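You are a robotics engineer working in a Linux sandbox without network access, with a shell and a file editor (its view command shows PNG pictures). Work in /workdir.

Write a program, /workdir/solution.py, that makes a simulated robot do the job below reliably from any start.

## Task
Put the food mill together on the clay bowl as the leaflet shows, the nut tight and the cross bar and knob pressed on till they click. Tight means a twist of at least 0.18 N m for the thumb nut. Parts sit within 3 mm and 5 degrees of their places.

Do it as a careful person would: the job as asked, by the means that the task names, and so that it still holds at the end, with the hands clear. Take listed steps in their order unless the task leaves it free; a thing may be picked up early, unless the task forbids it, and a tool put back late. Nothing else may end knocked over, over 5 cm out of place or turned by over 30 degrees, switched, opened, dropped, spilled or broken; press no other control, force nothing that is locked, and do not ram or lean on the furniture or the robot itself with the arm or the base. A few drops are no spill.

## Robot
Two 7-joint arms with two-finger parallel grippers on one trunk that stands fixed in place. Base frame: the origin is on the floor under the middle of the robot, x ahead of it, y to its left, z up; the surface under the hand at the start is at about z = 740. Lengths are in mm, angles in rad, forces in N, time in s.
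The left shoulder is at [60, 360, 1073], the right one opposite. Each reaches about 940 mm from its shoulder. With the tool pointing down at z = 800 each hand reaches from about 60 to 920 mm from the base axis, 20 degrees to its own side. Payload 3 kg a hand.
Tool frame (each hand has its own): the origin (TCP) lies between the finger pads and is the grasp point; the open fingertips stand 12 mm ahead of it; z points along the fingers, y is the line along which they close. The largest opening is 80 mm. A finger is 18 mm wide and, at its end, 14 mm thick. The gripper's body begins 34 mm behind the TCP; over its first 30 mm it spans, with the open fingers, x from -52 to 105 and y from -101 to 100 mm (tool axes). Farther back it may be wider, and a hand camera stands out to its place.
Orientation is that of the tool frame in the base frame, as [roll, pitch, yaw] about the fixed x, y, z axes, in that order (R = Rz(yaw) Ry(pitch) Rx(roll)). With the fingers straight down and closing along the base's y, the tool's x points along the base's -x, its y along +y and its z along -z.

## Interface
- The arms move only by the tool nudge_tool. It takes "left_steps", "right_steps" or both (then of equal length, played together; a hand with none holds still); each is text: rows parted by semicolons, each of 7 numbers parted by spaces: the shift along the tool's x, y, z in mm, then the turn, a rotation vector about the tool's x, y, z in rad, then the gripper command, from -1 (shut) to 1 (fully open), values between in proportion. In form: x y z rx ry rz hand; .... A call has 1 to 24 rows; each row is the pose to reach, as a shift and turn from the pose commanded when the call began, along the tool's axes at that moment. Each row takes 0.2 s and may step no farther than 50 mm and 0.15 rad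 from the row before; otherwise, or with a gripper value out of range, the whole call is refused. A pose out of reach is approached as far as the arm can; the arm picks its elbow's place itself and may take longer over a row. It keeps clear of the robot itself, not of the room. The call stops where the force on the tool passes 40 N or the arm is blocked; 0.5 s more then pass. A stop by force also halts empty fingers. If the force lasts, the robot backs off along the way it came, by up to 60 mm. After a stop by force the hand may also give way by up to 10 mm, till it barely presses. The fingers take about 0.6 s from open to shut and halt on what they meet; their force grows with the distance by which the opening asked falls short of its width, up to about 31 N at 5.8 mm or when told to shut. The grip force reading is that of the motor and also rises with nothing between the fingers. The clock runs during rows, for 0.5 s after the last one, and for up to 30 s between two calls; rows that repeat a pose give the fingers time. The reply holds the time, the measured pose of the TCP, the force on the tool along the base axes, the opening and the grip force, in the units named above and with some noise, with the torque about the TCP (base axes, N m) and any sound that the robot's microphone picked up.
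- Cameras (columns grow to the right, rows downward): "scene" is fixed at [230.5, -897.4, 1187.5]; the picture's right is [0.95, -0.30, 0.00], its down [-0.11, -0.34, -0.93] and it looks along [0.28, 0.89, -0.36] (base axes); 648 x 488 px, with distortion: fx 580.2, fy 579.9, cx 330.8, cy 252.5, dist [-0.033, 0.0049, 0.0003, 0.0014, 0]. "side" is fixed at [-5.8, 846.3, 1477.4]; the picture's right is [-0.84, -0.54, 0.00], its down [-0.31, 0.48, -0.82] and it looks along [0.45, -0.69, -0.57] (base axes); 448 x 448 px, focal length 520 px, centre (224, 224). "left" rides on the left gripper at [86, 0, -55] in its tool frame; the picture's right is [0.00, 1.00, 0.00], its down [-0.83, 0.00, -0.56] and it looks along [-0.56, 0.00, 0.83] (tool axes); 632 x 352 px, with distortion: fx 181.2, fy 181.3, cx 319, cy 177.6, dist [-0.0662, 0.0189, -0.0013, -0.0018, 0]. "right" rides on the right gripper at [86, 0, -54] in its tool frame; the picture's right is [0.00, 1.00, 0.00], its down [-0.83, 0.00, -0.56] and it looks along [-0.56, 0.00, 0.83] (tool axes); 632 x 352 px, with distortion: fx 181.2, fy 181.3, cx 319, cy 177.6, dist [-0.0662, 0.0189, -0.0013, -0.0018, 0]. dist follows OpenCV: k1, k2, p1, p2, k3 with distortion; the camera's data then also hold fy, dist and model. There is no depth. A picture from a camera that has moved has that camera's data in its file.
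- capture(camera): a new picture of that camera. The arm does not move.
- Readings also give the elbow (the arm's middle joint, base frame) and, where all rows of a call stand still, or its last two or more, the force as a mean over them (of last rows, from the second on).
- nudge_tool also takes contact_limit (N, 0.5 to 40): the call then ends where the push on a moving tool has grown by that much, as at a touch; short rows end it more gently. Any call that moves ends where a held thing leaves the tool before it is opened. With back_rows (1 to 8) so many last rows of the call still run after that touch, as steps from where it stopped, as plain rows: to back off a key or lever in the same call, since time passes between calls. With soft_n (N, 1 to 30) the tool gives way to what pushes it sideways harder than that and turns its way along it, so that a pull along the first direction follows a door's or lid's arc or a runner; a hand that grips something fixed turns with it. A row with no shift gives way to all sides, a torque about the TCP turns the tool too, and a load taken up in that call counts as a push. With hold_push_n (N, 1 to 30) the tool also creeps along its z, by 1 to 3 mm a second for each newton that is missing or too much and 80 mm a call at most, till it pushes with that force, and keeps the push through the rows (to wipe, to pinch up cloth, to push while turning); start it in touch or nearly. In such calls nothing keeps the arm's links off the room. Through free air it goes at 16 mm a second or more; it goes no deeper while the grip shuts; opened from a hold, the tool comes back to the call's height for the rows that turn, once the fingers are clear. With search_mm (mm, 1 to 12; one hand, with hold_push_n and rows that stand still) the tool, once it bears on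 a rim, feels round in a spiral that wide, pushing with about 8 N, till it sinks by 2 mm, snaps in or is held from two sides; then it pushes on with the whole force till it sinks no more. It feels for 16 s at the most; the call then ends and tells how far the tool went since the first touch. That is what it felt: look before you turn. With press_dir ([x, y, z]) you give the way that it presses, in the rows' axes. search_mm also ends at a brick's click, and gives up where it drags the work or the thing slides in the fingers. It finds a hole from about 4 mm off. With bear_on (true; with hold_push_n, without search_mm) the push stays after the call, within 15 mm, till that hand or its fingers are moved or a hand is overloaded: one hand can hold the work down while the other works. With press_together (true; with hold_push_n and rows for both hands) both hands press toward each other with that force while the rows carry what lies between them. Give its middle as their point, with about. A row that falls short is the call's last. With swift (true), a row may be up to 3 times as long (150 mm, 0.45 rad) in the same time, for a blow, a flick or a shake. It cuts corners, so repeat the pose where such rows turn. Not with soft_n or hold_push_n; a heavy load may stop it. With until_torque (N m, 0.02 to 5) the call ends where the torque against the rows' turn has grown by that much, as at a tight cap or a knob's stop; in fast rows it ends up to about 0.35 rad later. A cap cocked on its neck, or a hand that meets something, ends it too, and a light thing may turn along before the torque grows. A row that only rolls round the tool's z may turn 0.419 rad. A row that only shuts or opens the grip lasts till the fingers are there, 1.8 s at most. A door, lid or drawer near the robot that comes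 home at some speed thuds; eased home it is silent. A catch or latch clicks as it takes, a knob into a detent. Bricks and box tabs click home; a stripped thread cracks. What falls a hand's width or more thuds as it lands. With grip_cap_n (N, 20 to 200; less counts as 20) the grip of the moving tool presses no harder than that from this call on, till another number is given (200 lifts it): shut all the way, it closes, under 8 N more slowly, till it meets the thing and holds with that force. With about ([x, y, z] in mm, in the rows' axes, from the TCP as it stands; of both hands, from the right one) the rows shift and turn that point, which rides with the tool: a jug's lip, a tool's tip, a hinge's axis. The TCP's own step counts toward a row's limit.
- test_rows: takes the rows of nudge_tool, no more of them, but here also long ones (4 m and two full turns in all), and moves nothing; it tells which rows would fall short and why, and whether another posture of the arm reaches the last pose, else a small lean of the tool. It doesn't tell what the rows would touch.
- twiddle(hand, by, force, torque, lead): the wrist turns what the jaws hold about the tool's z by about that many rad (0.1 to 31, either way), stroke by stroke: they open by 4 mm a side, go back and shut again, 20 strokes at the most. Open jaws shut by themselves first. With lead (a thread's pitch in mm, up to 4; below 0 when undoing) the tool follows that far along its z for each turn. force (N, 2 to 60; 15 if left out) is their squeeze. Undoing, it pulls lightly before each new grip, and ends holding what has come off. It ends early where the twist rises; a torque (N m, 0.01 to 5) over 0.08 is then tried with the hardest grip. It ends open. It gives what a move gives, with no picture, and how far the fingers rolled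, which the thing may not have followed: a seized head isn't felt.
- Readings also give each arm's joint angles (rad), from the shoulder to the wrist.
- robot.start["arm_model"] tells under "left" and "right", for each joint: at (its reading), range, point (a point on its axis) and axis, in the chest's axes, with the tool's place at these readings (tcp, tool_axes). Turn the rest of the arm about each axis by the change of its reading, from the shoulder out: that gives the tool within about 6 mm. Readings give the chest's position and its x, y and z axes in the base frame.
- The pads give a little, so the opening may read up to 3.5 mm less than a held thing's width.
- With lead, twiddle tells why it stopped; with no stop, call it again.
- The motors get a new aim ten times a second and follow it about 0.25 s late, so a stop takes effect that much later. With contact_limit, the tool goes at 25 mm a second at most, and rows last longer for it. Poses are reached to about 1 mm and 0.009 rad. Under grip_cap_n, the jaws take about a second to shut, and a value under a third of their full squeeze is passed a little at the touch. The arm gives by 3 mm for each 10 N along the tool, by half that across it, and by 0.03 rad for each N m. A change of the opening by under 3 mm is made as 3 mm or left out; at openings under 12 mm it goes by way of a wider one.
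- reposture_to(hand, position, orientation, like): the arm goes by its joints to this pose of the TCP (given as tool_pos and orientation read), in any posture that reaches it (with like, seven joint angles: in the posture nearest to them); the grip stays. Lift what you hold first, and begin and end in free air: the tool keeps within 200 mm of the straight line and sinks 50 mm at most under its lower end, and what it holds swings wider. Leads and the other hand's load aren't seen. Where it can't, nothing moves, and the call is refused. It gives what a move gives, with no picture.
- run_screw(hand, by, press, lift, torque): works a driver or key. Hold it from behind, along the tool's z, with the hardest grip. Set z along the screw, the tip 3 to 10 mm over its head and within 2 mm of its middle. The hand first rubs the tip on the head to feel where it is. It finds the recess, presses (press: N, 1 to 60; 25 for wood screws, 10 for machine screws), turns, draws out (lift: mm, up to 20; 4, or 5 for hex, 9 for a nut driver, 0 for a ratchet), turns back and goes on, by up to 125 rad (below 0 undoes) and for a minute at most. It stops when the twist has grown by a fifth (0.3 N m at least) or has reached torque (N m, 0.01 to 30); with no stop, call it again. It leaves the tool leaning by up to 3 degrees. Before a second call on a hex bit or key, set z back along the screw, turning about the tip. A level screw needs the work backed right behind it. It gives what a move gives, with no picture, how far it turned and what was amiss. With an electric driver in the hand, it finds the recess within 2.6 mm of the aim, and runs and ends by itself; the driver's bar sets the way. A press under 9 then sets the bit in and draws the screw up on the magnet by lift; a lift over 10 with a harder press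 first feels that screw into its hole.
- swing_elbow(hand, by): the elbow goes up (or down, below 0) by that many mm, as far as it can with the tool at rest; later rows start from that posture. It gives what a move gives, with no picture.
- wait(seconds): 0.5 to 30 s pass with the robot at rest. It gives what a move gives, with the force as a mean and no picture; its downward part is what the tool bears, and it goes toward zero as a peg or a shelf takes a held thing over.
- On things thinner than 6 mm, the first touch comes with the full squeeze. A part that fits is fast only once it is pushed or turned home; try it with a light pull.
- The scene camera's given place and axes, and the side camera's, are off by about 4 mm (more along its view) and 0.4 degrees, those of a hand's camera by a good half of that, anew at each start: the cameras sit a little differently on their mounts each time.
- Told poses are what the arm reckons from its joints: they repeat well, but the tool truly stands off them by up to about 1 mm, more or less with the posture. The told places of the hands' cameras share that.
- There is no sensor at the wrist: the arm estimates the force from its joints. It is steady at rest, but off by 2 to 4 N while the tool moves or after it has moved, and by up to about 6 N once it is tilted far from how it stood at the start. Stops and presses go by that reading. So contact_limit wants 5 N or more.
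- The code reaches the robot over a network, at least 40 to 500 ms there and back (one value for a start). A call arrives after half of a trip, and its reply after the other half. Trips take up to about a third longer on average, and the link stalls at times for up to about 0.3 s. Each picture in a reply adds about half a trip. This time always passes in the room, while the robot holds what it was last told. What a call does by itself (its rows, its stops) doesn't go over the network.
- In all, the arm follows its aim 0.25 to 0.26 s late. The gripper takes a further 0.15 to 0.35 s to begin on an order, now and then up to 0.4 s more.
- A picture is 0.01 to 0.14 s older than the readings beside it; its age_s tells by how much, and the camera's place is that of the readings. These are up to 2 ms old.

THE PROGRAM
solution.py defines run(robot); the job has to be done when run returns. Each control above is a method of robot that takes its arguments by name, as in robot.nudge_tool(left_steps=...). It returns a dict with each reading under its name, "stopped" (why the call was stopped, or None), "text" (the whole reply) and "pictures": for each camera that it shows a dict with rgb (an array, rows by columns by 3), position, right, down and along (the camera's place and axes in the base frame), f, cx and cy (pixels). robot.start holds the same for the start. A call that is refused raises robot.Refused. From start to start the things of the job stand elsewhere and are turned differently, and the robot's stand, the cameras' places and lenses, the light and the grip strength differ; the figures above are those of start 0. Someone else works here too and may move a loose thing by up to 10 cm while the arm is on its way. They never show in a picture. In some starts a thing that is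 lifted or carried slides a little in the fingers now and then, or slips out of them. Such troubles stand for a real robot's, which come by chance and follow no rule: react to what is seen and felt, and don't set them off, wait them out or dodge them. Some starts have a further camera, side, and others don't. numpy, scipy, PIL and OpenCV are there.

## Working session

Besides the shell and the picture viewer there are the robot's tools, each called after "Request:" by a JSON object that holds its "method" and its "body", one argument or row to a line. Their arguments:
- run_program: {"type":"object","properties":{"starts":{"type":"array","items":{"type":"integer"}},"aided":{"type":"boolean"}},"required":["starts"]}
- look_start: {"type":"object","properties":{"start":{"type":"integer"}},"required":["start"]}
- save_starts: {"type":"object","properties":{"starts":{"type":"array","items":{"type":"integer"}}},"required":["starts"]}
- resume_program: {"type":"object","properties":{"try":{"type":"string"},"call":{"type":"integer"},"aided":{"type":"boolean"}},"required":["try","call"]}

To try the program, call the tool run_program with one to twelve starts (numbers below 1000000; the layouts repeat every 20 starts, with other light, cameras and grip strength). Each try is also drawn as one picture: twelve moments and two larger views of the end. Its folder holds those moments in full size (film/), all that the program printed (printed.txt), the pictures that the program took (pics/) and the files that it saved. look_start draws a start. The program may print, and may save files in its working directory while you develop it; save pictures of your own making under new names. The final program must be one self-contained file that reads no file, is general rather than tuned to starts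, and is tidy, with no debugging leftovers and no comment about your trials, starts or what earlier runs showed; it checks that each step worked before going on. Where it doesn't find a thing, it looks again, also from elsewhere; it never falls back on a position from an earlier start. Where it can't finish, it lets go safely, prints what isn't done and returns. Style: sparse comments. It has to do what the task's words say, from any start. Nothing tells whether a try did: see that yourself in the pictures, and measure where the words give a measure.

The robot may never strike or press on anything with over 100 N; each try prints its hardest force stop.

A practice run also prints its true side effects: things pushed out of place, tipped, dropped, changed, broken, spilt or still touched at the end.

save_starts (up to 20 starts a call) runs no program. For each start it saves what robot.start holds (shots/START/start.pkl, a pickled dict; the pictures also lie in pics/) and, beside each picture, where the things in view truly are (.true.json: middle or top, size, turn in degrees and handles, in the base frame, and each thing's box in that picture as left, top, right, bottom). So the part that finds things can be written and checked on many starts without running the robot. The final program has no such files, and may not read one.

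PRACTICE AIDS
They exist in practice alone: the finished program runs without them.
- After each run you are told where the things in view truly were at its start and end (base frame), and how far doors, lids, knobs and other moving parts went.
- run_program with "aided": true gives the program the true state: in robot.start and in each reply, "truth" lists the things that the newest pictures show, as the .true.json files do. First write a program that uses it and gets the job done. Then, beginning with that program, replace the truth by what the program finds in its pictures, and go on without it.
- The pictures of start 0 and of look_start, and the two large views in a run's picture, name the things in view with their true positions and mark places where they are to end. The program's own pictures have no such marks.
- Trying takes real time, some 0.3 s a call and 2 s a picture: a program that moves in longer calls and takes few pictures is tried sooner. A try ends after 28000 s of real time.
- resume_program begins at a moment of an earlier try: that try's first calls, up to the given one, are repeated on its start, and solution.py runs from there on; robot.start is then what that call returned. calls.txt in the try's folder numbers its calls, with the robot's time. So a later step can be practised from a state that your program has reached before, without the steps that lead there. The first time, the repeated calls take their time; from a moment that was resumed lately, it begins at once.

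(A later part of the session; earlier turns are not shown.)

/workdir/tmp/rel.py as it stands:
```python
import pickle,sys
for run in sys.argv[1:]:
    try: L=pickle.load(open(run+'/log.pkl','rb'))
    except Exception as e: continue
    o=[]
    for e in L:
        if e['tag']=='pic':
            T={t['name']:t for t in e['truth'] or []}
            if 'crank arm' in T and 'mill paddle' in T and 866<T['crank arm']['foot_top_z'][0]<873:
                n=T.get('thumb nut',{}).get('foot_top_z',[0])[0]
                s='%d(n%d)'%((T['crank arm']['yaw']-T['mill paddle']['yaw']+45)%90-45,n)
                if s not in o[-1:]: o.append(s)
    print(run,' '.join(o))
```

Request:
{"method": "run_program", "body": {
  "starts": [43,45,48,50,51],
  "aided": true
}}

```text
start 43: the program ran to its end; ended at 935 s after 552 calls; force stops 0; side effects: none; picture: runs/037_start43/film.png
truly, at the start (base frame, mm): clay bowl middle [700.0, 130.0, 781.0], turned -90.0 degrees; mill hopper middle [940.0, 393.0, 780.0], turned -7.0 degrees; sieve disc middle [655.0, 341.0, 750.0], turned -86.0 degrees; mill paddle middle [752.0, -50.0, 786.0], turned -170.0 degrees; mill spring middle [462.0, -269.0, 757.0], turned 15.0 degrees; crank arm middle [526.0, 208.0, 753.0], turned 11.0 degrees; cross bar middle [615.0, -159.0, 759.0], turned -89.0 degrees; thumb nut middle [850.0, -220.0, 747.0], turned 159.0 degrees; crank knob middle [695.0, -213.0, 759.0], turned 27.0 degrees; wide drying board middle [576.0, -179.0, 748.0], turned -89.0 degrees
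truly, at the end (base frame, mm): clay bowl middle [700.0, 130.0, 781.0], turned -90.0 degrees; mill hopper middle [659.0, 119.0, 832.0], turned -75.0 degrees; sieve disc middle [700.0, 130.0, 805.0], turned -162.0 degrees; mill paddle middle [700.0, 129.0, 843.0], turned -75.0 degrees; mill spring middle [700.0, 129.0, 843.0], turned -61.0 degrees; crank arm middle [709.0, 97.0, 884.0], turned -74.0 degrees; cross bar middle [700.0, 130.0, 865.0], turned -75.0 degrees; thumb nut middle [700.0, 129.0, 887.0], turned 99.0 degrees; crank knob middle [718.0, 64.0, 898.0], turned -3.0 degrees
The food mill stands assembled on the bowl.
cpu 95

start 45: the program ran to its end; ended at 976 s after 543 calls; force stops 0; side effects: none; picture: runs/037_start45/film.png
truly, at the start (base frame, mm): clay bowl middle [573.0, 91.0, 781.0], turned 92.0 degrees; mill hopper middle [558.0, 422.0, 780.0], turned -145.0 degrees; sieve disc middle [378.0, 150.0, 750.0], turned -117.0 degrees; mill paddle middle [617.0, -77.0, 786.0], turned -91.0 degrees; mill spring middle [510.0, -41.0, 757.0], turned -77.0 degrees; crank arm middle [349.0, -152.0, 768.0], turned 105.0 degrees; cross bar middle [439.0, -196.0, 759.0], turned -83.0 degrees; thumb nut middle [530.0, -274.0, 747.0], turned 55.0 degrees; crank knob middle [591.0, -372.0, 759.0], turned 178.0 degrees; instruction leaflet middle [801.0, -224.0, 873.0], turned -94.0 degrees; wide drying board middle [402.0, -221.0, 748.0], turned -83.0 degrees
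truly, at the end (base frame, mm): clay bowl middle [573.0, 91.0, 781.0], turned 92.0 degrees; mill hopper middle [614.0, 101.0, 832.0], turned 104.0 degrees; sieve disc middle [572.0, 92.0, 805.0], turned 2.0 degrees; mill paddle middle [572.0, 92.0, 843.0], turned -79.0 degrees; mill spring middle [571.0, 91.0, 843.0], turned -99.0 degrees; crank arm middle [565.0, 124.0, 884.0], turned 101.0 degrees; cross bar middle [572.0, 91.0, 865.0], turned -77.0 degrees; thumb nut middle [572.0, 92.0, 887.0], turned 24.0 degrees; crank knob middle [559.0, 158.0, 898.0], turned -79.0 degrees
The food mill stands assembled on the bowl.
cpu 128

start 48: the program ran to its end; ended at 987 s after 571 calls; force stops 0; side effects: none; picture: runs/037_start48/film.png
truly, at the start (base frame, mm): clay bowl middle [580.0, 38.0, 781.0], turned -82.0 degrees; mill hopper middle [677.0, 358.0, 780.0], turned 159.0 degrees; sieve disc middle [412.0, 270.0, 750.0], turned -91.0 degrees; mill paddle middle [620.0, -184.0, 786.0], turned 19.0 degrees; mill spring middle [346.0, -168.0, 757.0], turned 43.0 degrees; crank arm middle [353.0, 108.0, 753.0], turned -1.0 degrees; cross bar middle [490.0, -215.0, 759.0], turned -90.0 degrees; thumb nut middle [342.0, -286.0, 747.0], turned -114.0 degrees; crank knob middle [570.0, -314.0, 759.0], turned -135.0 degrees; wide drying board middle [450.0, -235.0, 748.0], turned -90.0 degrees; instruction leaflet middle [817.0, -330.0, 873.0], turned -92.0 degrees
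truly, at the end (base frame, mm): clay bowl middle [578.0, 39.0, 781.0], turned -84.0 degrees; mill hopper middle [619.0, 48.0, 832.0], turned 103.0 degrees; sieve disc middle [577.0, 39.0, 805.0], turned 40.0 degrees; mill paddle middle [576.0, 39.0, 843.0], turned 101.0 degrees; mill spring middle [576.0, 39.0, 843.0], turned 146.0 degrees; crank arm middle [570.0, 71.0, 884.0], turned 102.0 degrees; cross bar middle [577.0, 39.0, 865.0], turned -77.0 degrees; thumb nut middle [576.0, 39.0, 887.0], turned 10.0 degrees; crank knob middle [563.0, 105.0, 898.0], turned -17.0 degrees
The food mill stands assembled on the bowl.
cpu 112

start 50: the program ran to its end; ended at 923 s after 600 calls; force stops 0; side effects: none; picture: runs/037_start50/film.png
truly, at the start (base frame, mm): clay bowl middle [608.0, 219.0, 781.0], turned 160.0 degrees; mill hopper middle [661.0, 596.0, 780.0], turned -129.0 degrees; sieve disc middle [371.0, 322.0, 750.0], turned 18.0 degrees; mill paddle middle [642.0, -134.0, 786.0], turned 9.0 degrees; mill spring middle [648.0, 26.0, 757.0], turned 27.0 degrees; crank arm middle [399.0, 132.0, 753.0], turned 48.0 degrees; cross bar middle [410.0, -41.0, 759.0], turned -88.0 degrees; thumb nut middle [413.0, -261.0, 747.0], turned 59.0 degrees; crank knob middle [533.0, -77.0, 759.0], turned 14.0 degrees; instruction leaflet middle [820.0, -130.0, 873.0], turned -90.0 degrees; wide drying board middle [370.0, -62.0, 748.0], turned -88.0 degrees
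truly, at the end (base frame, mm): clay bowl middle [608.0, 219.0, 781.0], turned 160.0 degrees; mill hopper middle [567.0, 218.0, 832.0], turned -89.0 degrees; sieve disc middle [609.0, 218.0, 805.0], turned -72.0 degrees; mill paddle middle [609.0, 219.0, 843.0], turned -88.0 degrees; mill spring middle [608.0, 218.0, 843.0], turned 105.0 degrees; crank arm middle [610.0, 185.0, 884.0], turned -87.0 degrees; cross bar middle [609.0, 219.0, 865.0], turned -89.0 degrees; thumb nut middle [609.0, 219.0, 887.0], turned -49.0 degrees; crank knob middle [611.0, 151.0, 898.0], turned -75.0 degrees
The food mill stands assembled on the bowl.
cpu 116

start 51: the program ran to its end; ended at 914 s after 584 calls; force stops 0; side effects: none; picture: runs/037_start51/film.png
truly, at the start (base frame, mm): clay bowl middle [509.0, 87.0, 781.0], turned -96.0 degrees; mill hopper middle [672.0, 412.0, 780.0], turned 144.0 degrees; sieve disc middle [402.0, 306.0, 750.0], turned 14.0 degrees; mill paddle middle [578.0, -96.0, 786.0], turned -96.0 degrees; mill spring middle [456.0, -378.0, 757.0], turned 62.0 degrees; crank arm middle [272.0, -86.0, 753.0], turned -87.0 degrees; cross bar middle [437.0, -152.0, 759.0], turned -87.0 degrees; thumb nut middle [363.0, -416.0, 747.0], turned -45.0 degrees; crank knob middle [573.0, -192.0, 759.0], turned -104.0 degrees; instruction leaflet middle [806.0, -145.0, 873.0], turned -83.0 degrees; wide drying board middle [398.0, -174.0, 748.0], turned -87.0 degrees
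truly, at the end (base frame, mm): clay bowl middle [508.0, 87.0, 781.0], turned -97.0 degrees; mill hopper middle [551.0, 86.0, 832.0], turned 89.0 degrees; sieve disc middle [508.0, 87.0, 805.0], turned 135.0 degrees; mill paddle middle [507.0, 88.0, 843.0], turned -94.0 degrees; mill spring middle [507.0, 88.0, 843.0], turned 154.0 degrees; crank arm middle [510.0, 121.0, 884.0], turned 87.0 degrees; cross bar middle [508.0, 87.0, 865.0], turned -91.0 degrees; thumb nut middle [507.0, 88.0, 887.0], turned 46.0 degrees; crank knob middle [512.0, 155.0, 898.0], turned -17.0 degrees
The food mill stands assembled on the bowl.
cpu 115
```

```bash
cd /workdir && python3 tmp/rel.py runs/037_*; for r in runs/037_*; do echo $r; grep -h 'TROUBLE\|SLIP' $r/log.txt; grep ' stroke ' $r/log.txt | tail -10 | cut -c1-90; done
```

```text
runs/037_start43 2(n740) 2(n925) 2(n924) 2(n917) 2(n885) 1(n879)
runs/037_start45 1(n740) 1(n924) 1(n916) 1(n885) 1(n879) 0(n879)
runs/037_start48 0(n740) 0(n924) 0(n916) 0(n885) 0(n879) 1(n879)
runs/037_start50 0(n740) 0(n925) 0(n924) 0(n917) 2(n885) 1(n879)
runs/037_start51 1(n740) 1(n925) 1(n915) 1(n885) 1(n879)
runs/037_start43
 685.4 #391 stroke 25 [0.03 0.01] 13.20 
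 692.8 #396 stroke 26 [0.01 0.02] 13.20 
 700.0 #400 stroke 27 [0.20] 13.40 
 726.8 #421 stroke 30 [-0.07 0.03 0.06 0.00 0.07 0.05] 7.00 
 742.1 #435 stroke 31 [0.01 0.02 0.10 0.12 0.16 0.09] 7.00 
 755.5 #447 stroke 32 [0.01 0.11 -0.01 0.28] 7.00 
 773.5 #462 stroke 33 [0.01 0.10 0.12 0.14 0.12 0.17 0.20 0.17] 13.20 
 782.2 #469 stroke 34 [0.20 0.23 0.28] 13.40 
 792.5 #476 stroke 35 [0.19 0.03 0.39] 13.70 
 800.5 #481 stroke 36 [0.32] 13.40 
runs/037_start45
 730.1 #387 stroke 24 [0.03 0.04] 13.00 
 737.8 #392 stroke 25 [0.01 -0.02] 13.00 
 746.6 #397 stroke 26 [0.15 0.14] 13.30 
 755.1 #402 stroke 27 [0.12 0.22] 13.50 
 782.9 #423 stroke 30 [-0.00 0.02 0.01 0.03 0.10 -0.03] 7.00 
 793.3 #432 stroke 31 [0.32] 7.00 
 811.6 #447 stroke 32 [-0.03 0.05 0.09 0.11 0.11 0.16 0.18 0.18] 13.50 
 821.4 #454 stroke 33 [0.23 0.24 0.29] 13.80 
 833.0 #462 stroke 34 [0.17 0.03 0.24 0.48] 14.00 
 846.3 #472 stroke 35 [0.18 0.17 0.11 0.01 0.24 0.44] 14.00 
runs/037_start48
 733.0 #404 stroke 25 [-0.01 0.01] 12.60 
 741.2 #409 stroke 26 [0.02 -0.01] 12.60 
 748.0 #413 stroke 27 [0.20] 12.90 
 775.2 #434 stroke 30 [-0.02 0.01 -0.00 -0.02 -0.02 -0.03] 7.00 
 790.7 #448 stroke 31 [0.04 -0.01 -0.03 -0.04 -0.01 -0.05] 7.00 
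 804.6 #461 stroke 32 [-0.02 0.01 0.14 0.05 0.27] 7.00 
 822.4 #476 stroke 33 [0.07 0.09 0.11 0.14 0.16 0.21 0.21 0.23] 13.40 
 836.1 #487 stroke 34 [0.06 0.16 0.18 0.15 0.20 0.20 0.59] 14.30 
 844.9 #493 stroke 35 [0.13 0.33] 13.70 
 854.4 #500 stroke 36 [0.11 0.28 0.66] 14.30 
runs/037_start50
 701.7 #427 stroke 25 [0.00 -0.01] 13.10 
 707.9 #432 stroke 26 [0.01 0.06] 13.30 
 714.5 #437 stroke 27 [-0.01 0.11] 13.50 
 720.0 #441 stroke 28 [0.28] 13.70 
 742.9 #462 stroke 31 [0.02 0.03 0.03 0.02 0.01 0.05] 7.00 
 753.4 #473 stroke 32 [0.08 0.12 0.22] 7.00 
 767.6 #488 stroke 33 [0.07 0.12 0.11 0.13 0.13 0.16 0.22 0.25] 13.70 
 775.0 #495 stroke 34 [0.21 0.21 0.43] 13.90 
 783.5 #502 stroke 35 [-0.05 0.21 0.43] 14.20 
 792.5 #509 stroke 36 [0.06 0.25 0.35] 13.90 
runs/037_start51
 690.5 #415 stroke 25 [0.01 0.03] 13.10 
 697.5 #420 stroke 26 [0.01 -0.00] 13.10 
 703.0 #424 stroke 27 [0.16] 13.40 
 726.5 #445 stroke 30 [0.05 -0.01 0.05 0.03 0.02 0.02] 7.00 
 739.6 #459 stroke 31 [-0.08 -0.07 -0.07 -0.06 -0.02 0.00] 7.00 
 752.2 #473 stroke 32 [0.01 0.02 0.00 0.11 0.22 0.38] 7.00 
 767.3 #488 stroke 33 [0.09 0.10 0.12 0.16 0.17 0.17 0.22 0.27] 13.80 
 776.5 #496 stroke 34 [0.19 -0.12 0.15 0.31] 14.10 
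 788.5 #507 stroke 35 [0.16 0.16 0.24 0.03 -0.03 0.24 0.41] 14.10 
 796.7 #514 stroke 36 [-0.09 0.26 0.44] 14.10 
```

View /workdir/runs/037_start45/film.png

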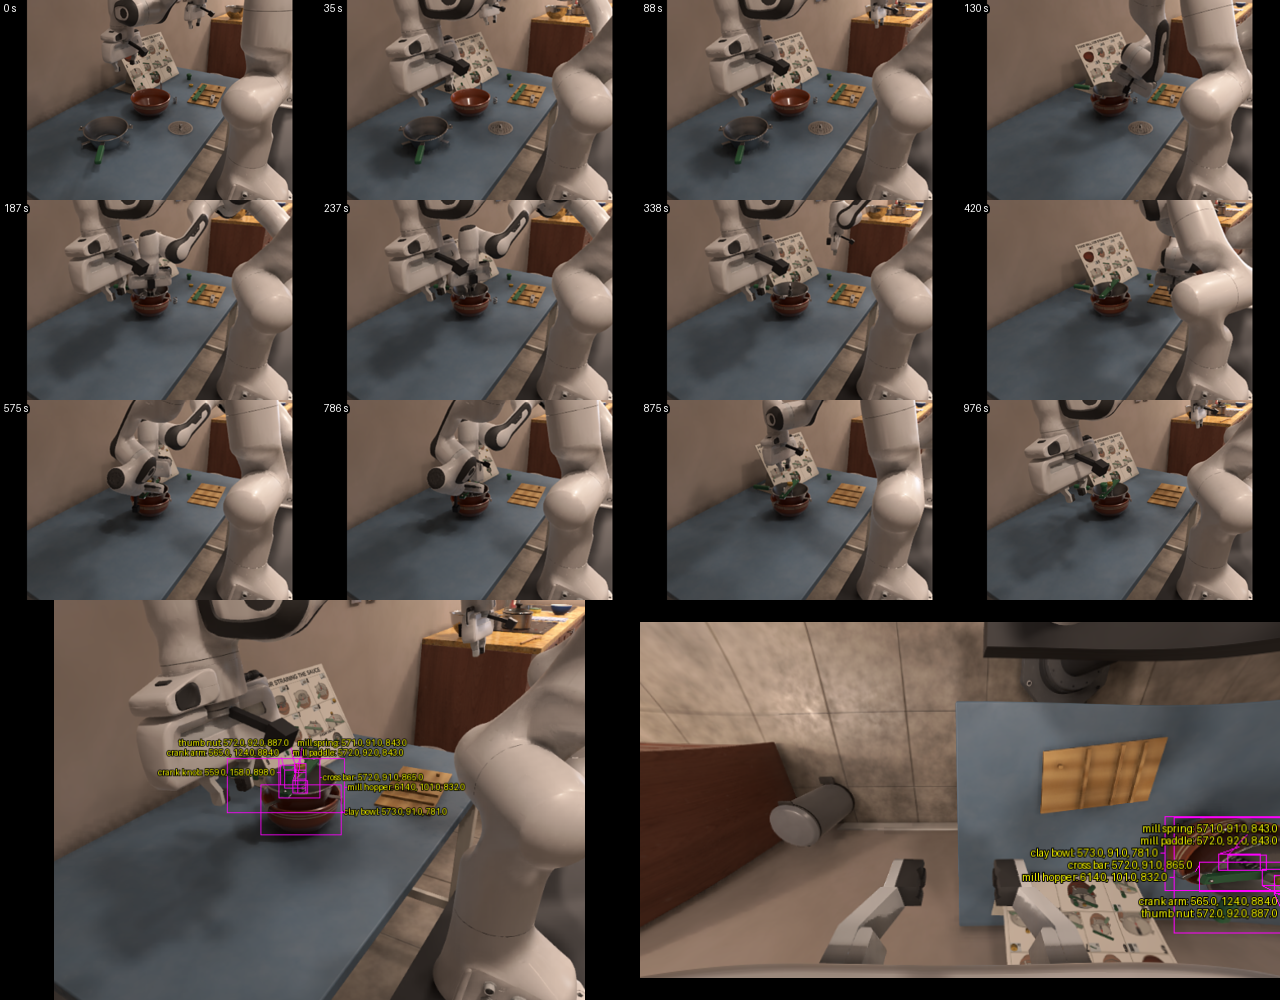

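```bash
cd /workdir && grep -l crack runs/*/log.txt; cp solution.py tmp/solution_dev037.py
```

```text
(no output)
```

Request:
{"method": "run_program", "body": {
  "starts": [52,54,58,59,53],
  "aided": true
}}

```text
start 52: the program ran to its end; ended at 1055 s after 634 calls; force stops 0; side effects: none; picture: runs/038_start52/film.png
truly, at the start (base frame, mm): clay bowl middle [550.0, 130.0, 781.0], turned -90.0 degrees; mill hopper middle [672.0, 424.0, 780.0], turned -138.0 degrees; sieve disc middle [413.0, 368.0, 750.0], turned -81.0 degrees; mill paddle middle [623.0, -78.0, 786.0], turned -6.0 degrees; mill spring middle [640.0, -292.0, 757.0], turned 54.0 degrees; crank arm middle [368.0, -17.0, 760.0], turned 44.0 degrees; cross bar middle [478.0, -118.0, 759.0], turned -91.0 degrees; thumb nut middle [561.0, -283.0, 747.0], turned 71.0 degrees; crank knob middle [672.0, -192.0, 759.0], turned 61.0 degrees; wide drying board middle [438.0, -138.0, 748.0], turned -91.0 degrees; instruction leaflet middle [839.0, -238.0, 873.0], turned -81.0 degrees
truly, at the end (base frame, mm): clay bowl middle [550.0, 130.0, 781.0], turned -90.0 degrees; mill hopper middle [508.0, 130.0, 832.0], turned -91.0 degrees; sieve disc middle [551.0, 129.0, 805.0], turned -170.0 degrees; mill paddle middle [551.0, 128.0, 843.0], turned 85.0 degrees; mill spring middle [550.0, 129.0, 843.0], turned -21.0 degrees; crank arm middle [548.0, 95.0, 884.0], turned -94.0 degrees; cross bar middle [550.0, 129.0, 865.0], turned -91.0 degrees; thumb nut middle [551.0, 128.0, 887.0], turned -1.0 degrees; crank knob middle [546.0, 61.0, 898.0], turned 44.0 degrees
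Trying again: the sieve slipped out of the fingers.
Trying again: the bar slipped out of the fingers.
The food mill stands assembled on the bowl.
cpu 121

start 54: the program ran to its end; ended at 1017 s after 559 calls; force stops 0; side effects: none; picture: runs/038_start54/film.png
truly, at the start (base frame, mm): clay bowl middle [456.0, -5.0, 781.0], turned -178.0 degrees; mill hopper middle [669.0, 332.0, 780.0], turned 46.0 degrees; sieve disc middle [379.0, 180.0, 750.0], turned 112.0 degrees; mill paddle middle [661.0, 7.0, 786.0], turned -146.0 degrees; mill spring middle [370.0, -154.0, 764.0], turned -176.0 degrees; crank arm middle [431.0, -292.0, 767.0], turned -122.0 degrees; cross bar middle [487.0, -243.0, 759.0], turned -88.0 degrees; thumb nut middle [647.0, -218.0, 747.0], turned 158.0 degrees; crank knob middle [537.0, -501.0, 759.0], turned 25.0 degrees; wide drying board middle [447.0, -264.0, 748.0], turned -88.0 degrees; instruction leaflet middle [821.0, -389.0, 873.0], turned -96.0 degrees
truly, at the end (base frame, mm): clay bowl middle [456.0, -5.0, 781.0], turned -178.0 degrees; mill hopper middle [417.0, -20.0, 832.0], turned -70.0 degrees; sieve disc middle [457.0, -5.0, 805.0], turned 51.0 degrees; mill paddle middle [457.0, -6.0, 843.0], turned -76.0 degrees; mill spring middle [458.0, -6.0, 843.0], turned 139.0 degrees; crank arm middle [463.0, -39.0, 884.0], turned -79.0 degrees; cross bar middle [457.0, -5.0, 865.0], turned -80.0 degrees; thumb nut middle [457.0, -6.0, 887.0], turned 151.0 degrees; crank knob middle [470.0, -72.0, 898.0], turned 19.0 degrees; wide drying board middle [447.0, -264.0, 748.0], turned -88.0 degrees
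Trying again: the sieve slipped out of the fingers.
The food mill stands assembled on the bowl.
cpu 136

start 58: the program ran to its end; ended at 1025 s after 645 calls; force stops 0; side effects: none; picture: runs/038_start58/film.png
truly, at the start (base frame, mm): clay bowl middle [495.0, 221.0, 781.0], turned 13.0 degrees; mill hopper middle [688.0, 567.0, 780.0], turned -92.0 degrees; sieve disc middle [694.0, 253.0, 750.0], turned -158.0 degrees; mill paddle middle [691.0, 48.0, 786.0], turned -95.0 degrees; mill spring middle [442.0, -85.0, 764.0], turned 164.0 degrees; crank arm middle [591.0, -274.0, 753.0], turned -107.0 degrees; cross bar middle [549.0, -45.0, 759.0], turned -93.0 degrees; thumb nut middle [695.0, -108.0, 747.0], turned 64.0 degrees; crank knob middle [460.0, -265.0, 759.0], turned 105.0 degrees; wide drying board middle [508.0, -63.0, 748.0], turned -93.0 degrees
truly, at the end (base frame, mm): clay bowl middle [495.0, 221.0, 781.0], turned 13.0 degrees; mill hopper middle [454.0, 209.0, 832.0], turned -74.0 degrees; sieve disc middle [495.0, 220.0, 805.0], turned -143.0 degrees; mill paddle middle [495.0, 221.0, 843.0], turned -75.0 degrees; mill spring middle [494.0, 222.0, 843.0], turned -36.0 degrees; crank arm middle [504.0, 188.0, 884.0], turned -74.0 degrees; cross bar middle [495.0, 221.0, 865.0], turned -74.0 degrees; thumb nut middle [495.0, 221.0, 887.0], turned -70.0 degrees; crank knob middle [513.0, 156.0, 898.0], turned 31.0 degrees
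Trying again: the spring slipped out of the fingers.
Trying again: the spring slipped out of the fingers.
The food mill stands assembled on the bowl.
cpu 131

start 59: the program ran to its end; ended at 929 s after 554 calls; force stops 0; side effects: none; picture: runs/038_start59/film.png
truly, at the start (base frame, mm): clay bowl middle [660.0, 136.0, 781.0], turned -91.0 degrees; mill hopper middle [801.0, 395.0, 780.0], turned -101.0 degrees; sieve disc middle [536.0, 448.0, 750.0], turned 3.0 degrees; mill paddle middle [704.0, -62.0, 786.0], turned 72.0 degrees; mill spring middle [481.0, -259.0, 764.0], turned -154.0 degrees; crank arm middle [663.0, -305.0, 753.0], turned 121.0 degrees; cross bar middle [554.0, -99.0, 759.0], turned -78.0 degrees; thumb nut middle [739.0, -194.0, 747.0], turned -7.0 degrees; crank knob middle [539.0, -338.0, 759.0], turned -124.0 degrees; wide drying board middle [519.0, -126.0, 748.0], turned -78.0 degrees; instruction leaflet middle [889.0, -190.0, 873.0], turned -91.0 degrees
truly, at the end (base frame, mm): clay bowl middle [660.0, 136.0, 781.0], turned -91.0 degrees; mill hopper middle [617.0, 134.0, 832.0], turned -89.0 degrees; sieve disc middle [660.0, 135.0, 805.0], turned -59.0 degrees; mill paddle middle [660.0, 135.0, 843.0], turned 90.0 degrees; mill spring middle [660.0, 134.0, 843.0], turned 144.0 degrees; crank arm middle [660.0, 101.0, 884.0], turned -89.0 degrees; cross bar middle [660.0, 135.0, 865.0], turned -89.0 degrees; thumb nut middle [660.0, 135.0, 887.0], turned -122.0 degrees; crank knob middle [660.0, 67.0, 898.0], turned -168.0 degrees
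The food mill stands assembled on the bowl.
cpu 97

start 53: the program ran to its end; ended at 866 s after 563 calls; force stops 0; side effects: none; picture: runs/038_start53/film.png
truly, at the start (base frame, mm): clay bowl middle [673.0, 138.0, 781.0], turned -90.0 degrees; mill hopper middle [738.0, 450.0, 780.0], turned 57.0 degrees; sieve disc middle [441.0, 266.0, 750.0], turned 76.0 degrees; mill paddle middle [622.0, -67.0, 786.0], turned -87.0 degrees; mill spring middle [724.0, -124.0, 757.0], turned 51.0 degrees; crank arm middle [395.0, -107.0, 768.0], turned -67.0 degrees; cross bar middle [474.0, -90.0, 759.0], turned -88.0 degrees; thumb nut middle [300.0, -196.0, 747.0], turned -129.0 degrees; crank knob middle [603.0, -191.0, 759.0], turned -28.0 degrees; instruction leaflet middle [872.0, -234.0, 873.0], turned -88.0 degrees; wide drying board middle [434.0, -112.0, 748.0], turned -88.0 degrees
truly, at the end (base frame, mm): clay bowl middle [673.0, 138.0, 781.0], turned -90.0 degrees; mill hopper middle [632.0, 149.0, 832.0], turned -106.0 degrees; sieve disc middle [674.0, 137.0, 805.0], turned -30.0 degrees; mill paddle middle [674.0, 137.0, 843.0], turned -107.0 degrees; mill spring middle [673.0, 137.0, 843.0], turned 84.0 degrees; crank arm middle [664.0, 105.0, 884.0], turned -106.0 degrees; cross bar middle [673.0, 137.0, 865.0], turned -106.0 degrees; thumb nut middle [674.0, 137.0, 887.0], turned 33.0 degrees; crank knob middle [654.0, 72.0, 898.0], turned -73.0 degrees
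The food mill stands assembled on the bowl.
cpu 113
```

```bash
cd /workdir && grep -v '^      \.' runs/038_start54/log.txt | grep -v ' stroke ' | cut -c1-200 | sed -n '25,200p'
```

```text
 172.2 #69 SLIP sieve (378.1 179.7 831.4 y0.4 t0.0,0.4)  TRUE(379.0 180.0 740 y112 t0)
 186.6 #77 search sieve 0.97 (378.2 178.2 740.4 y0.4 t-0.2,-0.1)  TRUE(378.0 179.0 740 y112 t0)
 186.6 #77 options sieve 96 [[4.50 left] [4.50 left]] 
 209.1 #87 search sieve 1.11 (377.7 180.1 740.7 y0.0 t0.0,0.2)  TRUE(378.0 179.0 740 y112 t0)
 213.6 #90 grasp sieve (377.7 180.1 758.2 y-74.6 t0.0,0.2)  TRUE(378.0 179.0 740 y112 t0)
 229.7 #99 hold sieve (0.2 0.0 16.8 y-75.0 t-0.0,-0.0) [0.69 (0.2 0.1 16.8 y-75.0 t-0.7,-0.1)] [0.69 (0.2 0.1 16.8 y-75.0 t-0.8,-0.1)] 
 229.7 #99 mill hopper 0.54 (454.9 -3.7 791.8 y-75.1 t0.1,0.0)  TRUE(454.9 -4.5 791 y-70 t0)
 229.7 #99 seat sieve (454.9 -3.7 794.8 y-60.1 t0.0,0.0) (454.5 -4.0 811.6 y-135.1 t-0.6,-0.5)  TRUE(456.0 -5.0 889 y50 t0)
 237.3 #103 down sieve [0.00 0.00 0.00] 18.01  TRUE(456.0 -5.0 889 y50 t0)
 244.1 #109 mill hopper 0.39 (455.2 -3.8 792.0 y-75.4 t-0.0,-0.1)  TRUE(454.9 -4.5 791 y-70 t0)
 244.1 #109 inspect sieve 0.68 0.68 (455.2 -3.8 795.0 y-60.4 t0.0,0.0) (454.7 -3.1 795.3 y-60.4 t0.3,0.6)  TRUE(455.0 -4.0 794 y52 t0)
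 244.1 #109 options paddle 224 [[4.10 left] [4.10 left]] 
 254.5 #116 search paddle 0.90 (660.9 7.3 740.0 y34.3 t0.0,-0.2)  TRUE(661.0 7.0 740 y-146 t0)
 259.0 #118 grasp paddle (661.0 7.1 804.0 y169.3 t0.0,-0.2)  TRUE(661.0 7.0 740 y-146 t0)
 275.4 #127 hold paddle (-0.2 0.0 64.1 y135.0 t-0.1,-0.0) [0.59 (-0.3 -0.0 63.6 y135.5 t0.0,0.0)] [0.59 (-0.2 -0.0 63.5 y135.5 t-0.0,0.0)] 
 275.4 #127 mill hopper 0.45 (455.2 -3.9 791.8 y-76.9 t-0.1,-0.0)  TRUE(454.9 -4.5 791 y-70 t0)
 275.4 #127 seat paddle (454.8 -3.1 797.8 y103.1 t0.0,0.0) (455.0 -2.9 861.4 y-121.4 t0.1,0.1)  TRUE(455.0 -3.0 891 y-76 t0)
 286.2 #132 down paddle [0.00 0.00 0.00] -0.38  TRUE(455.0 -3.0 891 y-76 t0)
 293.1 #138 mill hopper 0.39 (455.1 -3.8 791.8 y-77.6 t0.1,0.0)  TRUE(454.9 -4.5 791 y-70 t0)
 293.1 #138 inspect paddle 0.60 0.54 (454.7 -3.1 797.8 y102.4 t0.0,0.0) (454.9 -3.4 797.6 y103.0 t0.1,0.3)  TRUE(455.0 -4.0 797 y-77 t0)
 304.4 #145 mill hopper 0.39 (455.2 -3.7 791.8 y-78.7 t0.1,-0.1)  TRUE(454.9 -4.5 791 y-70 t0)
 304.4 #145 refine paddle 0.60 (455.0 -3.1 797.6 y103.3 t0.1,0.0)  TRUE(455.0 -4.0 797 y-77 t0)
 304.4 #145 off paddle [0.17 -0.66 -0.00]  TRUE(455.0 -4.0 797 y-77 t0)
 304.4 #145 options spring 36 [[3.60 right] [3.70 left]] 
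 333.6 #156 search spring 0.87 (370.5 -154.0 747.0 y-0.0 t0.0,0.0)  TRUE(370.0 -154.0 747 y-176 t0)
 337.1 #158 grasp spring (370.5 -154.1 769.0 y75.0 t0.0,0.1)  TRUE(370.0 -154.0 747 y-176 t0)
 352.6 #167 mill hopper 0.36 (454.6 -5.4 791.8 y-78.0 t-0.1,0.2)  TRUE(454.9 -4.5 791 y-70 t0)
 352.6 #167 refine paddle 0.44 (454.2 -4.7 797.6 y102.9 t0.0,0.2)  TRUE(455.0 -4.0 797 y-77 t0)
 352.6 #167 seat spring (454.2 -4.6 825.6 y-48.0 t0.0,0.0) (454.2 -4.6 847.6 y27.0 t-0.0,-0.0)  TRUE(456.0 -3.0 911 y134 t0)
 363.5 #171 down spring [0.00 0.00 0.00] 19.68  TRUE(456.0 -3.0 911 y134 t0)
 370.6 #177 mill hopper 0.34 (454.7 -5.5 791.6 y-77.9 t-0.1,0.2)  TRUE(454.9 -4.5 791 y-70 t0)
 370.6 #177 inspect spring 0.38 0.64 (454.3 -4.8 825.5 y-47.9 t0.0,0.0) (455.1 -5.0 825.5 y-47.8 t0.7,1.3)  TRUE(456.0 -5.0 825 y136 t0)
 370.6 #177 options bar 46 [[3.40 right] [3.80 left]] 
 382.6 #184 search bar 1.10 (487.3 -243.3 754.4 y91.5 t-0.4,-0.1)  TRUE(487.0 -243.0 755 y-88 t0)
 386.0 #186 grasp bar (487.3 -243.4 767.4 y91.5 t-0.4,-0.1)  TRUE(487.0 -243.0 755 y-88 t0)
 401.7 #195 hold bar (-0.1 0.0 12.9 y0.0 t0.3,-0.0) [0.72 (-0.4 0.0 14.3 y0.1 t0.2,0.1)] [0.72 (-0.3 0.1 14.3 y0.1 t0.2,1.2)] 
 401.7 #195 mill hopper 0.51 (455.9 -4.9 791.5 y-77.9 t-0.2,0.0)  TRUE(454.9 -4.5 791 y-70 t0)
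 401.7 #195 refine paddle 0.60 (455.6 -4.5 797.6 y103.8 t-0.0,0.2)  TRUE(455.0 -4.0 797 y-77 t0)
 401.7 #195 seat bar (455.7 -4.7 861.5 y102.1 t0.0,0.0) (455.8 -5.2 875.8 y102.2 t-0.1,-0.0)  TRUE(455.0 -5.0 908 y-78 t0)
 411.9 #200 down bar [0.00 0.00 0.00] 10.31  TRUE(455.0 -5.0 908 y-78 t0)
 415.2 #202 down bar [1.20 0.00 0.00] 9.21  TRUE(455.0 -5.0 908 y-78 t0)
 418.3 #204 down bar [0.60 1.04 0.00] 9.31  TRUE(455.0 -5.0 908 y-78 t0)
 421.4 #206 down bar [-0.60 1.04 0.00] 9.21  TRUE(455.0 -5.0 908 y-78 t0)
 424.2 #208 down bar [-1.20 0.00 0.00] 10.31  TRUE(455.0 -5.0 908 y-78 t0)
 427.5 #210 down bar [-0.60 -1.04 0.00] 9.11  TRUE(455.0 -5.0 908 y-78 t0)
 430.6 #212 down bar [0.60 -1.04 0.00] 9.21  TRUE(455.0 -5.0 908 y-78 t0)
 433.6 #214 down bar [0.00 0.00 0.00] 9.31  TRUE(455.0 -5.0 908 y-78 t0)
 436.7 #216 down bar [2.30 0.00 0.00] 9.61  TRUE(455.0 -5.0 908 y-78 t0)
 439.8 #218 down bar [1.63 1.63 0.00] 9.51  TRUE(455.0 -5.0 908 y-78 t0)
 442.9 #220 down bar [0.00 2.30 0.00] 9.11  TRUE(455.0 -5.0 908 y-78 t0)
 446.6 #222 down bar [-1.63 1.63 0.00] 0.51  TRUE(455.0 -5.0 908 y-78 t0)
 448.8 #223 press 14 heard: snap (454.8 -4.1 875.0 y101.5 t-0.2,-0.5) 
 455.6 #229 mill hopper 0.38 (455.9 -3.8 791.4 y-78.6 t-0.1,-0.0)  TRUE(454.7 -3.8 791 y-69 t0)
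 455.6 #229 inspect bar 0.55 1.37 (455.7 -3.7 861.4 y101.4 t0.0,0.0) (455.5 -4.0 861.1 y101.1 t-1.1,-0.3)  TRUE(455.0 -4.0 861 y-79 t0)
 455.6 #229 options crank 96 [[2.50 left] [2.70 right]] 
 478.1 #238 search crank 1.00 (448.8 -264.9 749.9 y-122.1 t-0.3,8.6)  TRUE(448.9 -263.4 747 y-122 t9)
 483.5 #241 grasp crank (434.9 -284.7 766.5 y-122.1 t-0.3,8.6)  TRUE(448.9 -263.4 747 y-122 t9)
 498.9 #250 hold crank (26.1 0.0 13.4 y0.0 t0.1,-0.0) [0.55 (26.4 0.1 13.6 y-0.1 t-0.1,0.2)] [0.56 (26.1 0.3 13.9 y-0.1 t-0.5,1.3)] 
 498.9 #250 mill hopper 0.50 (455.0 -2.9 791.7 y-78.4 t0.0,0.0)  TRUE(454.7 -3.8 791 y-69 t0)
 498.9 #250 refine paddle 0.61 (454.7 -2.2 797.9 y104.0 t0.0,0.2)  TRUE(455.0 -3.0 797 y-77 t0)
 498.9 #250 seat crank (454.7 -1.9 871.9 y-76.0 t0.0,0.0) (461.0 -27.6 885.5 y-76.2 t0.2,-0.1)  TRUE(456.4 -4.2 909 y-77 t0)
 507.5 #254 down crank [0.00 0.00 0.00] -0.19  TRUE(456.4 -4.2 909 y-77 t0)
 514.6 #260 mill hopper 0.50 (455.0 -3.0 791.6 y-77.1 t0.0,0.1)  TRUE(454.7 -3.8 791 y-69 t0)
 514.6 #260 inspect crank 0.57 0.84 (454.7 -2.1 871.7 y-74.7 t0.0,0.0) (454.6 -2.1 872.2 y-76.3 t0.2,-1.0)  TRUE(454.8 -3.3 869 y-76 t1)
 514.6 #260 options nut 65 [[2.20 right] [2.20 right]] 
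 531.6 #268 search nut 1.10 (646.6 -218.0 740.0 y0.0 t-0.2,0.2)  TRUE(647.0 -218.0 740 y158 t0)
 537.0 #271 grasp nut (646.5 -218.0 754.0 y-30.0 t-0.2,0.2)  TRUE(647.0 -218.0 740 y158 t0)
 556.0 #281 hold nut (-0.5 0.0 14.1 y-30.0 t-0.2,-0.0) [0.81 (-0.6 0.1 14.3 y-30.0 t0.9,-0.1)] [0.81 (-0.5 0.0 14.3 y-30.0 t1.2,-0.3)] 
 556.0 #281 mill hopper 0.43 (454.9 -4.7 791.7 y-77.5 t-0.0,0.3)  TRUE(454.7 -3.8 791 y-69 t0)
 556.0 #281 refine paddle 0.45 (454.7 -4.3 797.7 y103.3 t0.1,0.1)  TRUE(455.0 -3.0 797 y-77 t0)
 556.0 #281 seat nut (454.8 -4.2 885.7 y87.5 t0.0,0.0) (454.5 -4.9 900.0 y57.5 t-0.6,-1.0)  TRUE(455.0 -2.0 915 y-115 t0)
 564.5 #286 down nut [0.00 0.00 0.00] -0.51  TRUE(455.0 -2.0 915 y-115 t0)
 571.4 #292 mill hopper 0.41 (455.0 -4.7 791.6 y-77.0 t-0.0,0.2)  TRUE(454.7 -3.8 791 y-69 t0)
 571.4 #292 inspect nut 0.74 1.63 (454.8 -4.2 885.6 y88.0 t0.0,0.0) (455.9 -4.0 885.3 y88.0 t-1.2,-0.2)  TRUE(456.0 -3.0 885 y-110 t0)
 940.1 #518 mill hopper 0.54 (456.1 -5.7 791.9 y-79.7 t0.2,0.0)  TRUE(456.9 -5.5 791 y-70 t0)
 940.1 #518 inspect nut 0.70 1.58 (456.0 -5.2 880.0 y85.3 t0.0,0.0) (457.3 -5.8 879.8 y85.3 t-1.1,-0.0)  TRUE(458.0 -5.0 879 y152 t0)
 940.1 #518 options knob 167 [[2.10 right] [2.10 right]] 
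 951.7 #525 search knob 1.03 (536.6 -501.0 739.4 y0.0 t-0.0,0.0)  TRUE(537.0 -501.0 740 y25 t0)
 957.2 #528 grasp knob (536.6 -501.0 767.4 y0.0 t-0.0,0.0)  TRUE(537.0 -501.0 740 y25 t0)
 975.6 #538 hold knob (-0.2 0.0 28.6 y0.0 t0.1,-0.0) [0.76 (-0.3 -0.0 28.5 y0.0 t-0.0,-0.1)] [0.76 (-0.2 -0.1 28.4 y0.0 t-0.1,-0.3)] 
 975.6 #538 mill hopper 0.48 (456.5 -5.3 791.7 y-79.9 t0.2,0.1)  TRUE(456.9 -5.5 791 y-70 t0)
 975.6 #538 refine crank 0.45 (456.2 -5.5 872.0 y-78.5 t-0.1,0.0)  TRUE(457.6 -5.9 871 y-79 t0)
 975.6 #538 seat knob (469.7 -72.1 880.0 y-4.9 t0.0,0.0) (469.5 -72.1 908.5 y-4.9 t0.1,-0.1)  TRUE(470.0 -71.0 919 y20 t0)
 985.5 #543 down knob [0.00 0.00 0.00] 0.10  TRUE(470.0 -71.0 919 y20 t0)
 987.7 #544 press 14 heard: snap (470.6 -71.9 907.4 y-4.9 t-0.0,-0.0) 
 994.8 #550 mill hopper 0.47 (456.5 -5.7 791.5 y-79.9 t0.1,0.1)  TRUE(456.9 -5.5 791 y-70 t0)
 994.8 #550 inspect knob 0.49 1.17 (469.8 -72.5 879.8 y-4.9 t0.0,0.0) (468.8 -73.3 879.2 y-4.9 t0.8,1.6)  TRUE(470.0 -72.0 879 y19 t0)
1011.4 #558 mill hopper 0.43 (456.9 -4.4 791.9 y-79.8 t0.0,-0.0)  TRUE(456.9 -5.5 791 y-70 t0)
1011.4 #558 bowl bowl 0.46 (455.7 -4.5 740.8 y0.0 t0.0,0.0) [-1.16 -0.10 -51.16]  TRUE(456.0 -5.0 740 y-178 t0)
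1011.4 #558 off bar [-1.16 -0.10 -0.00]  TRUE(457.0 -5.0 861 y-80 t0)
```

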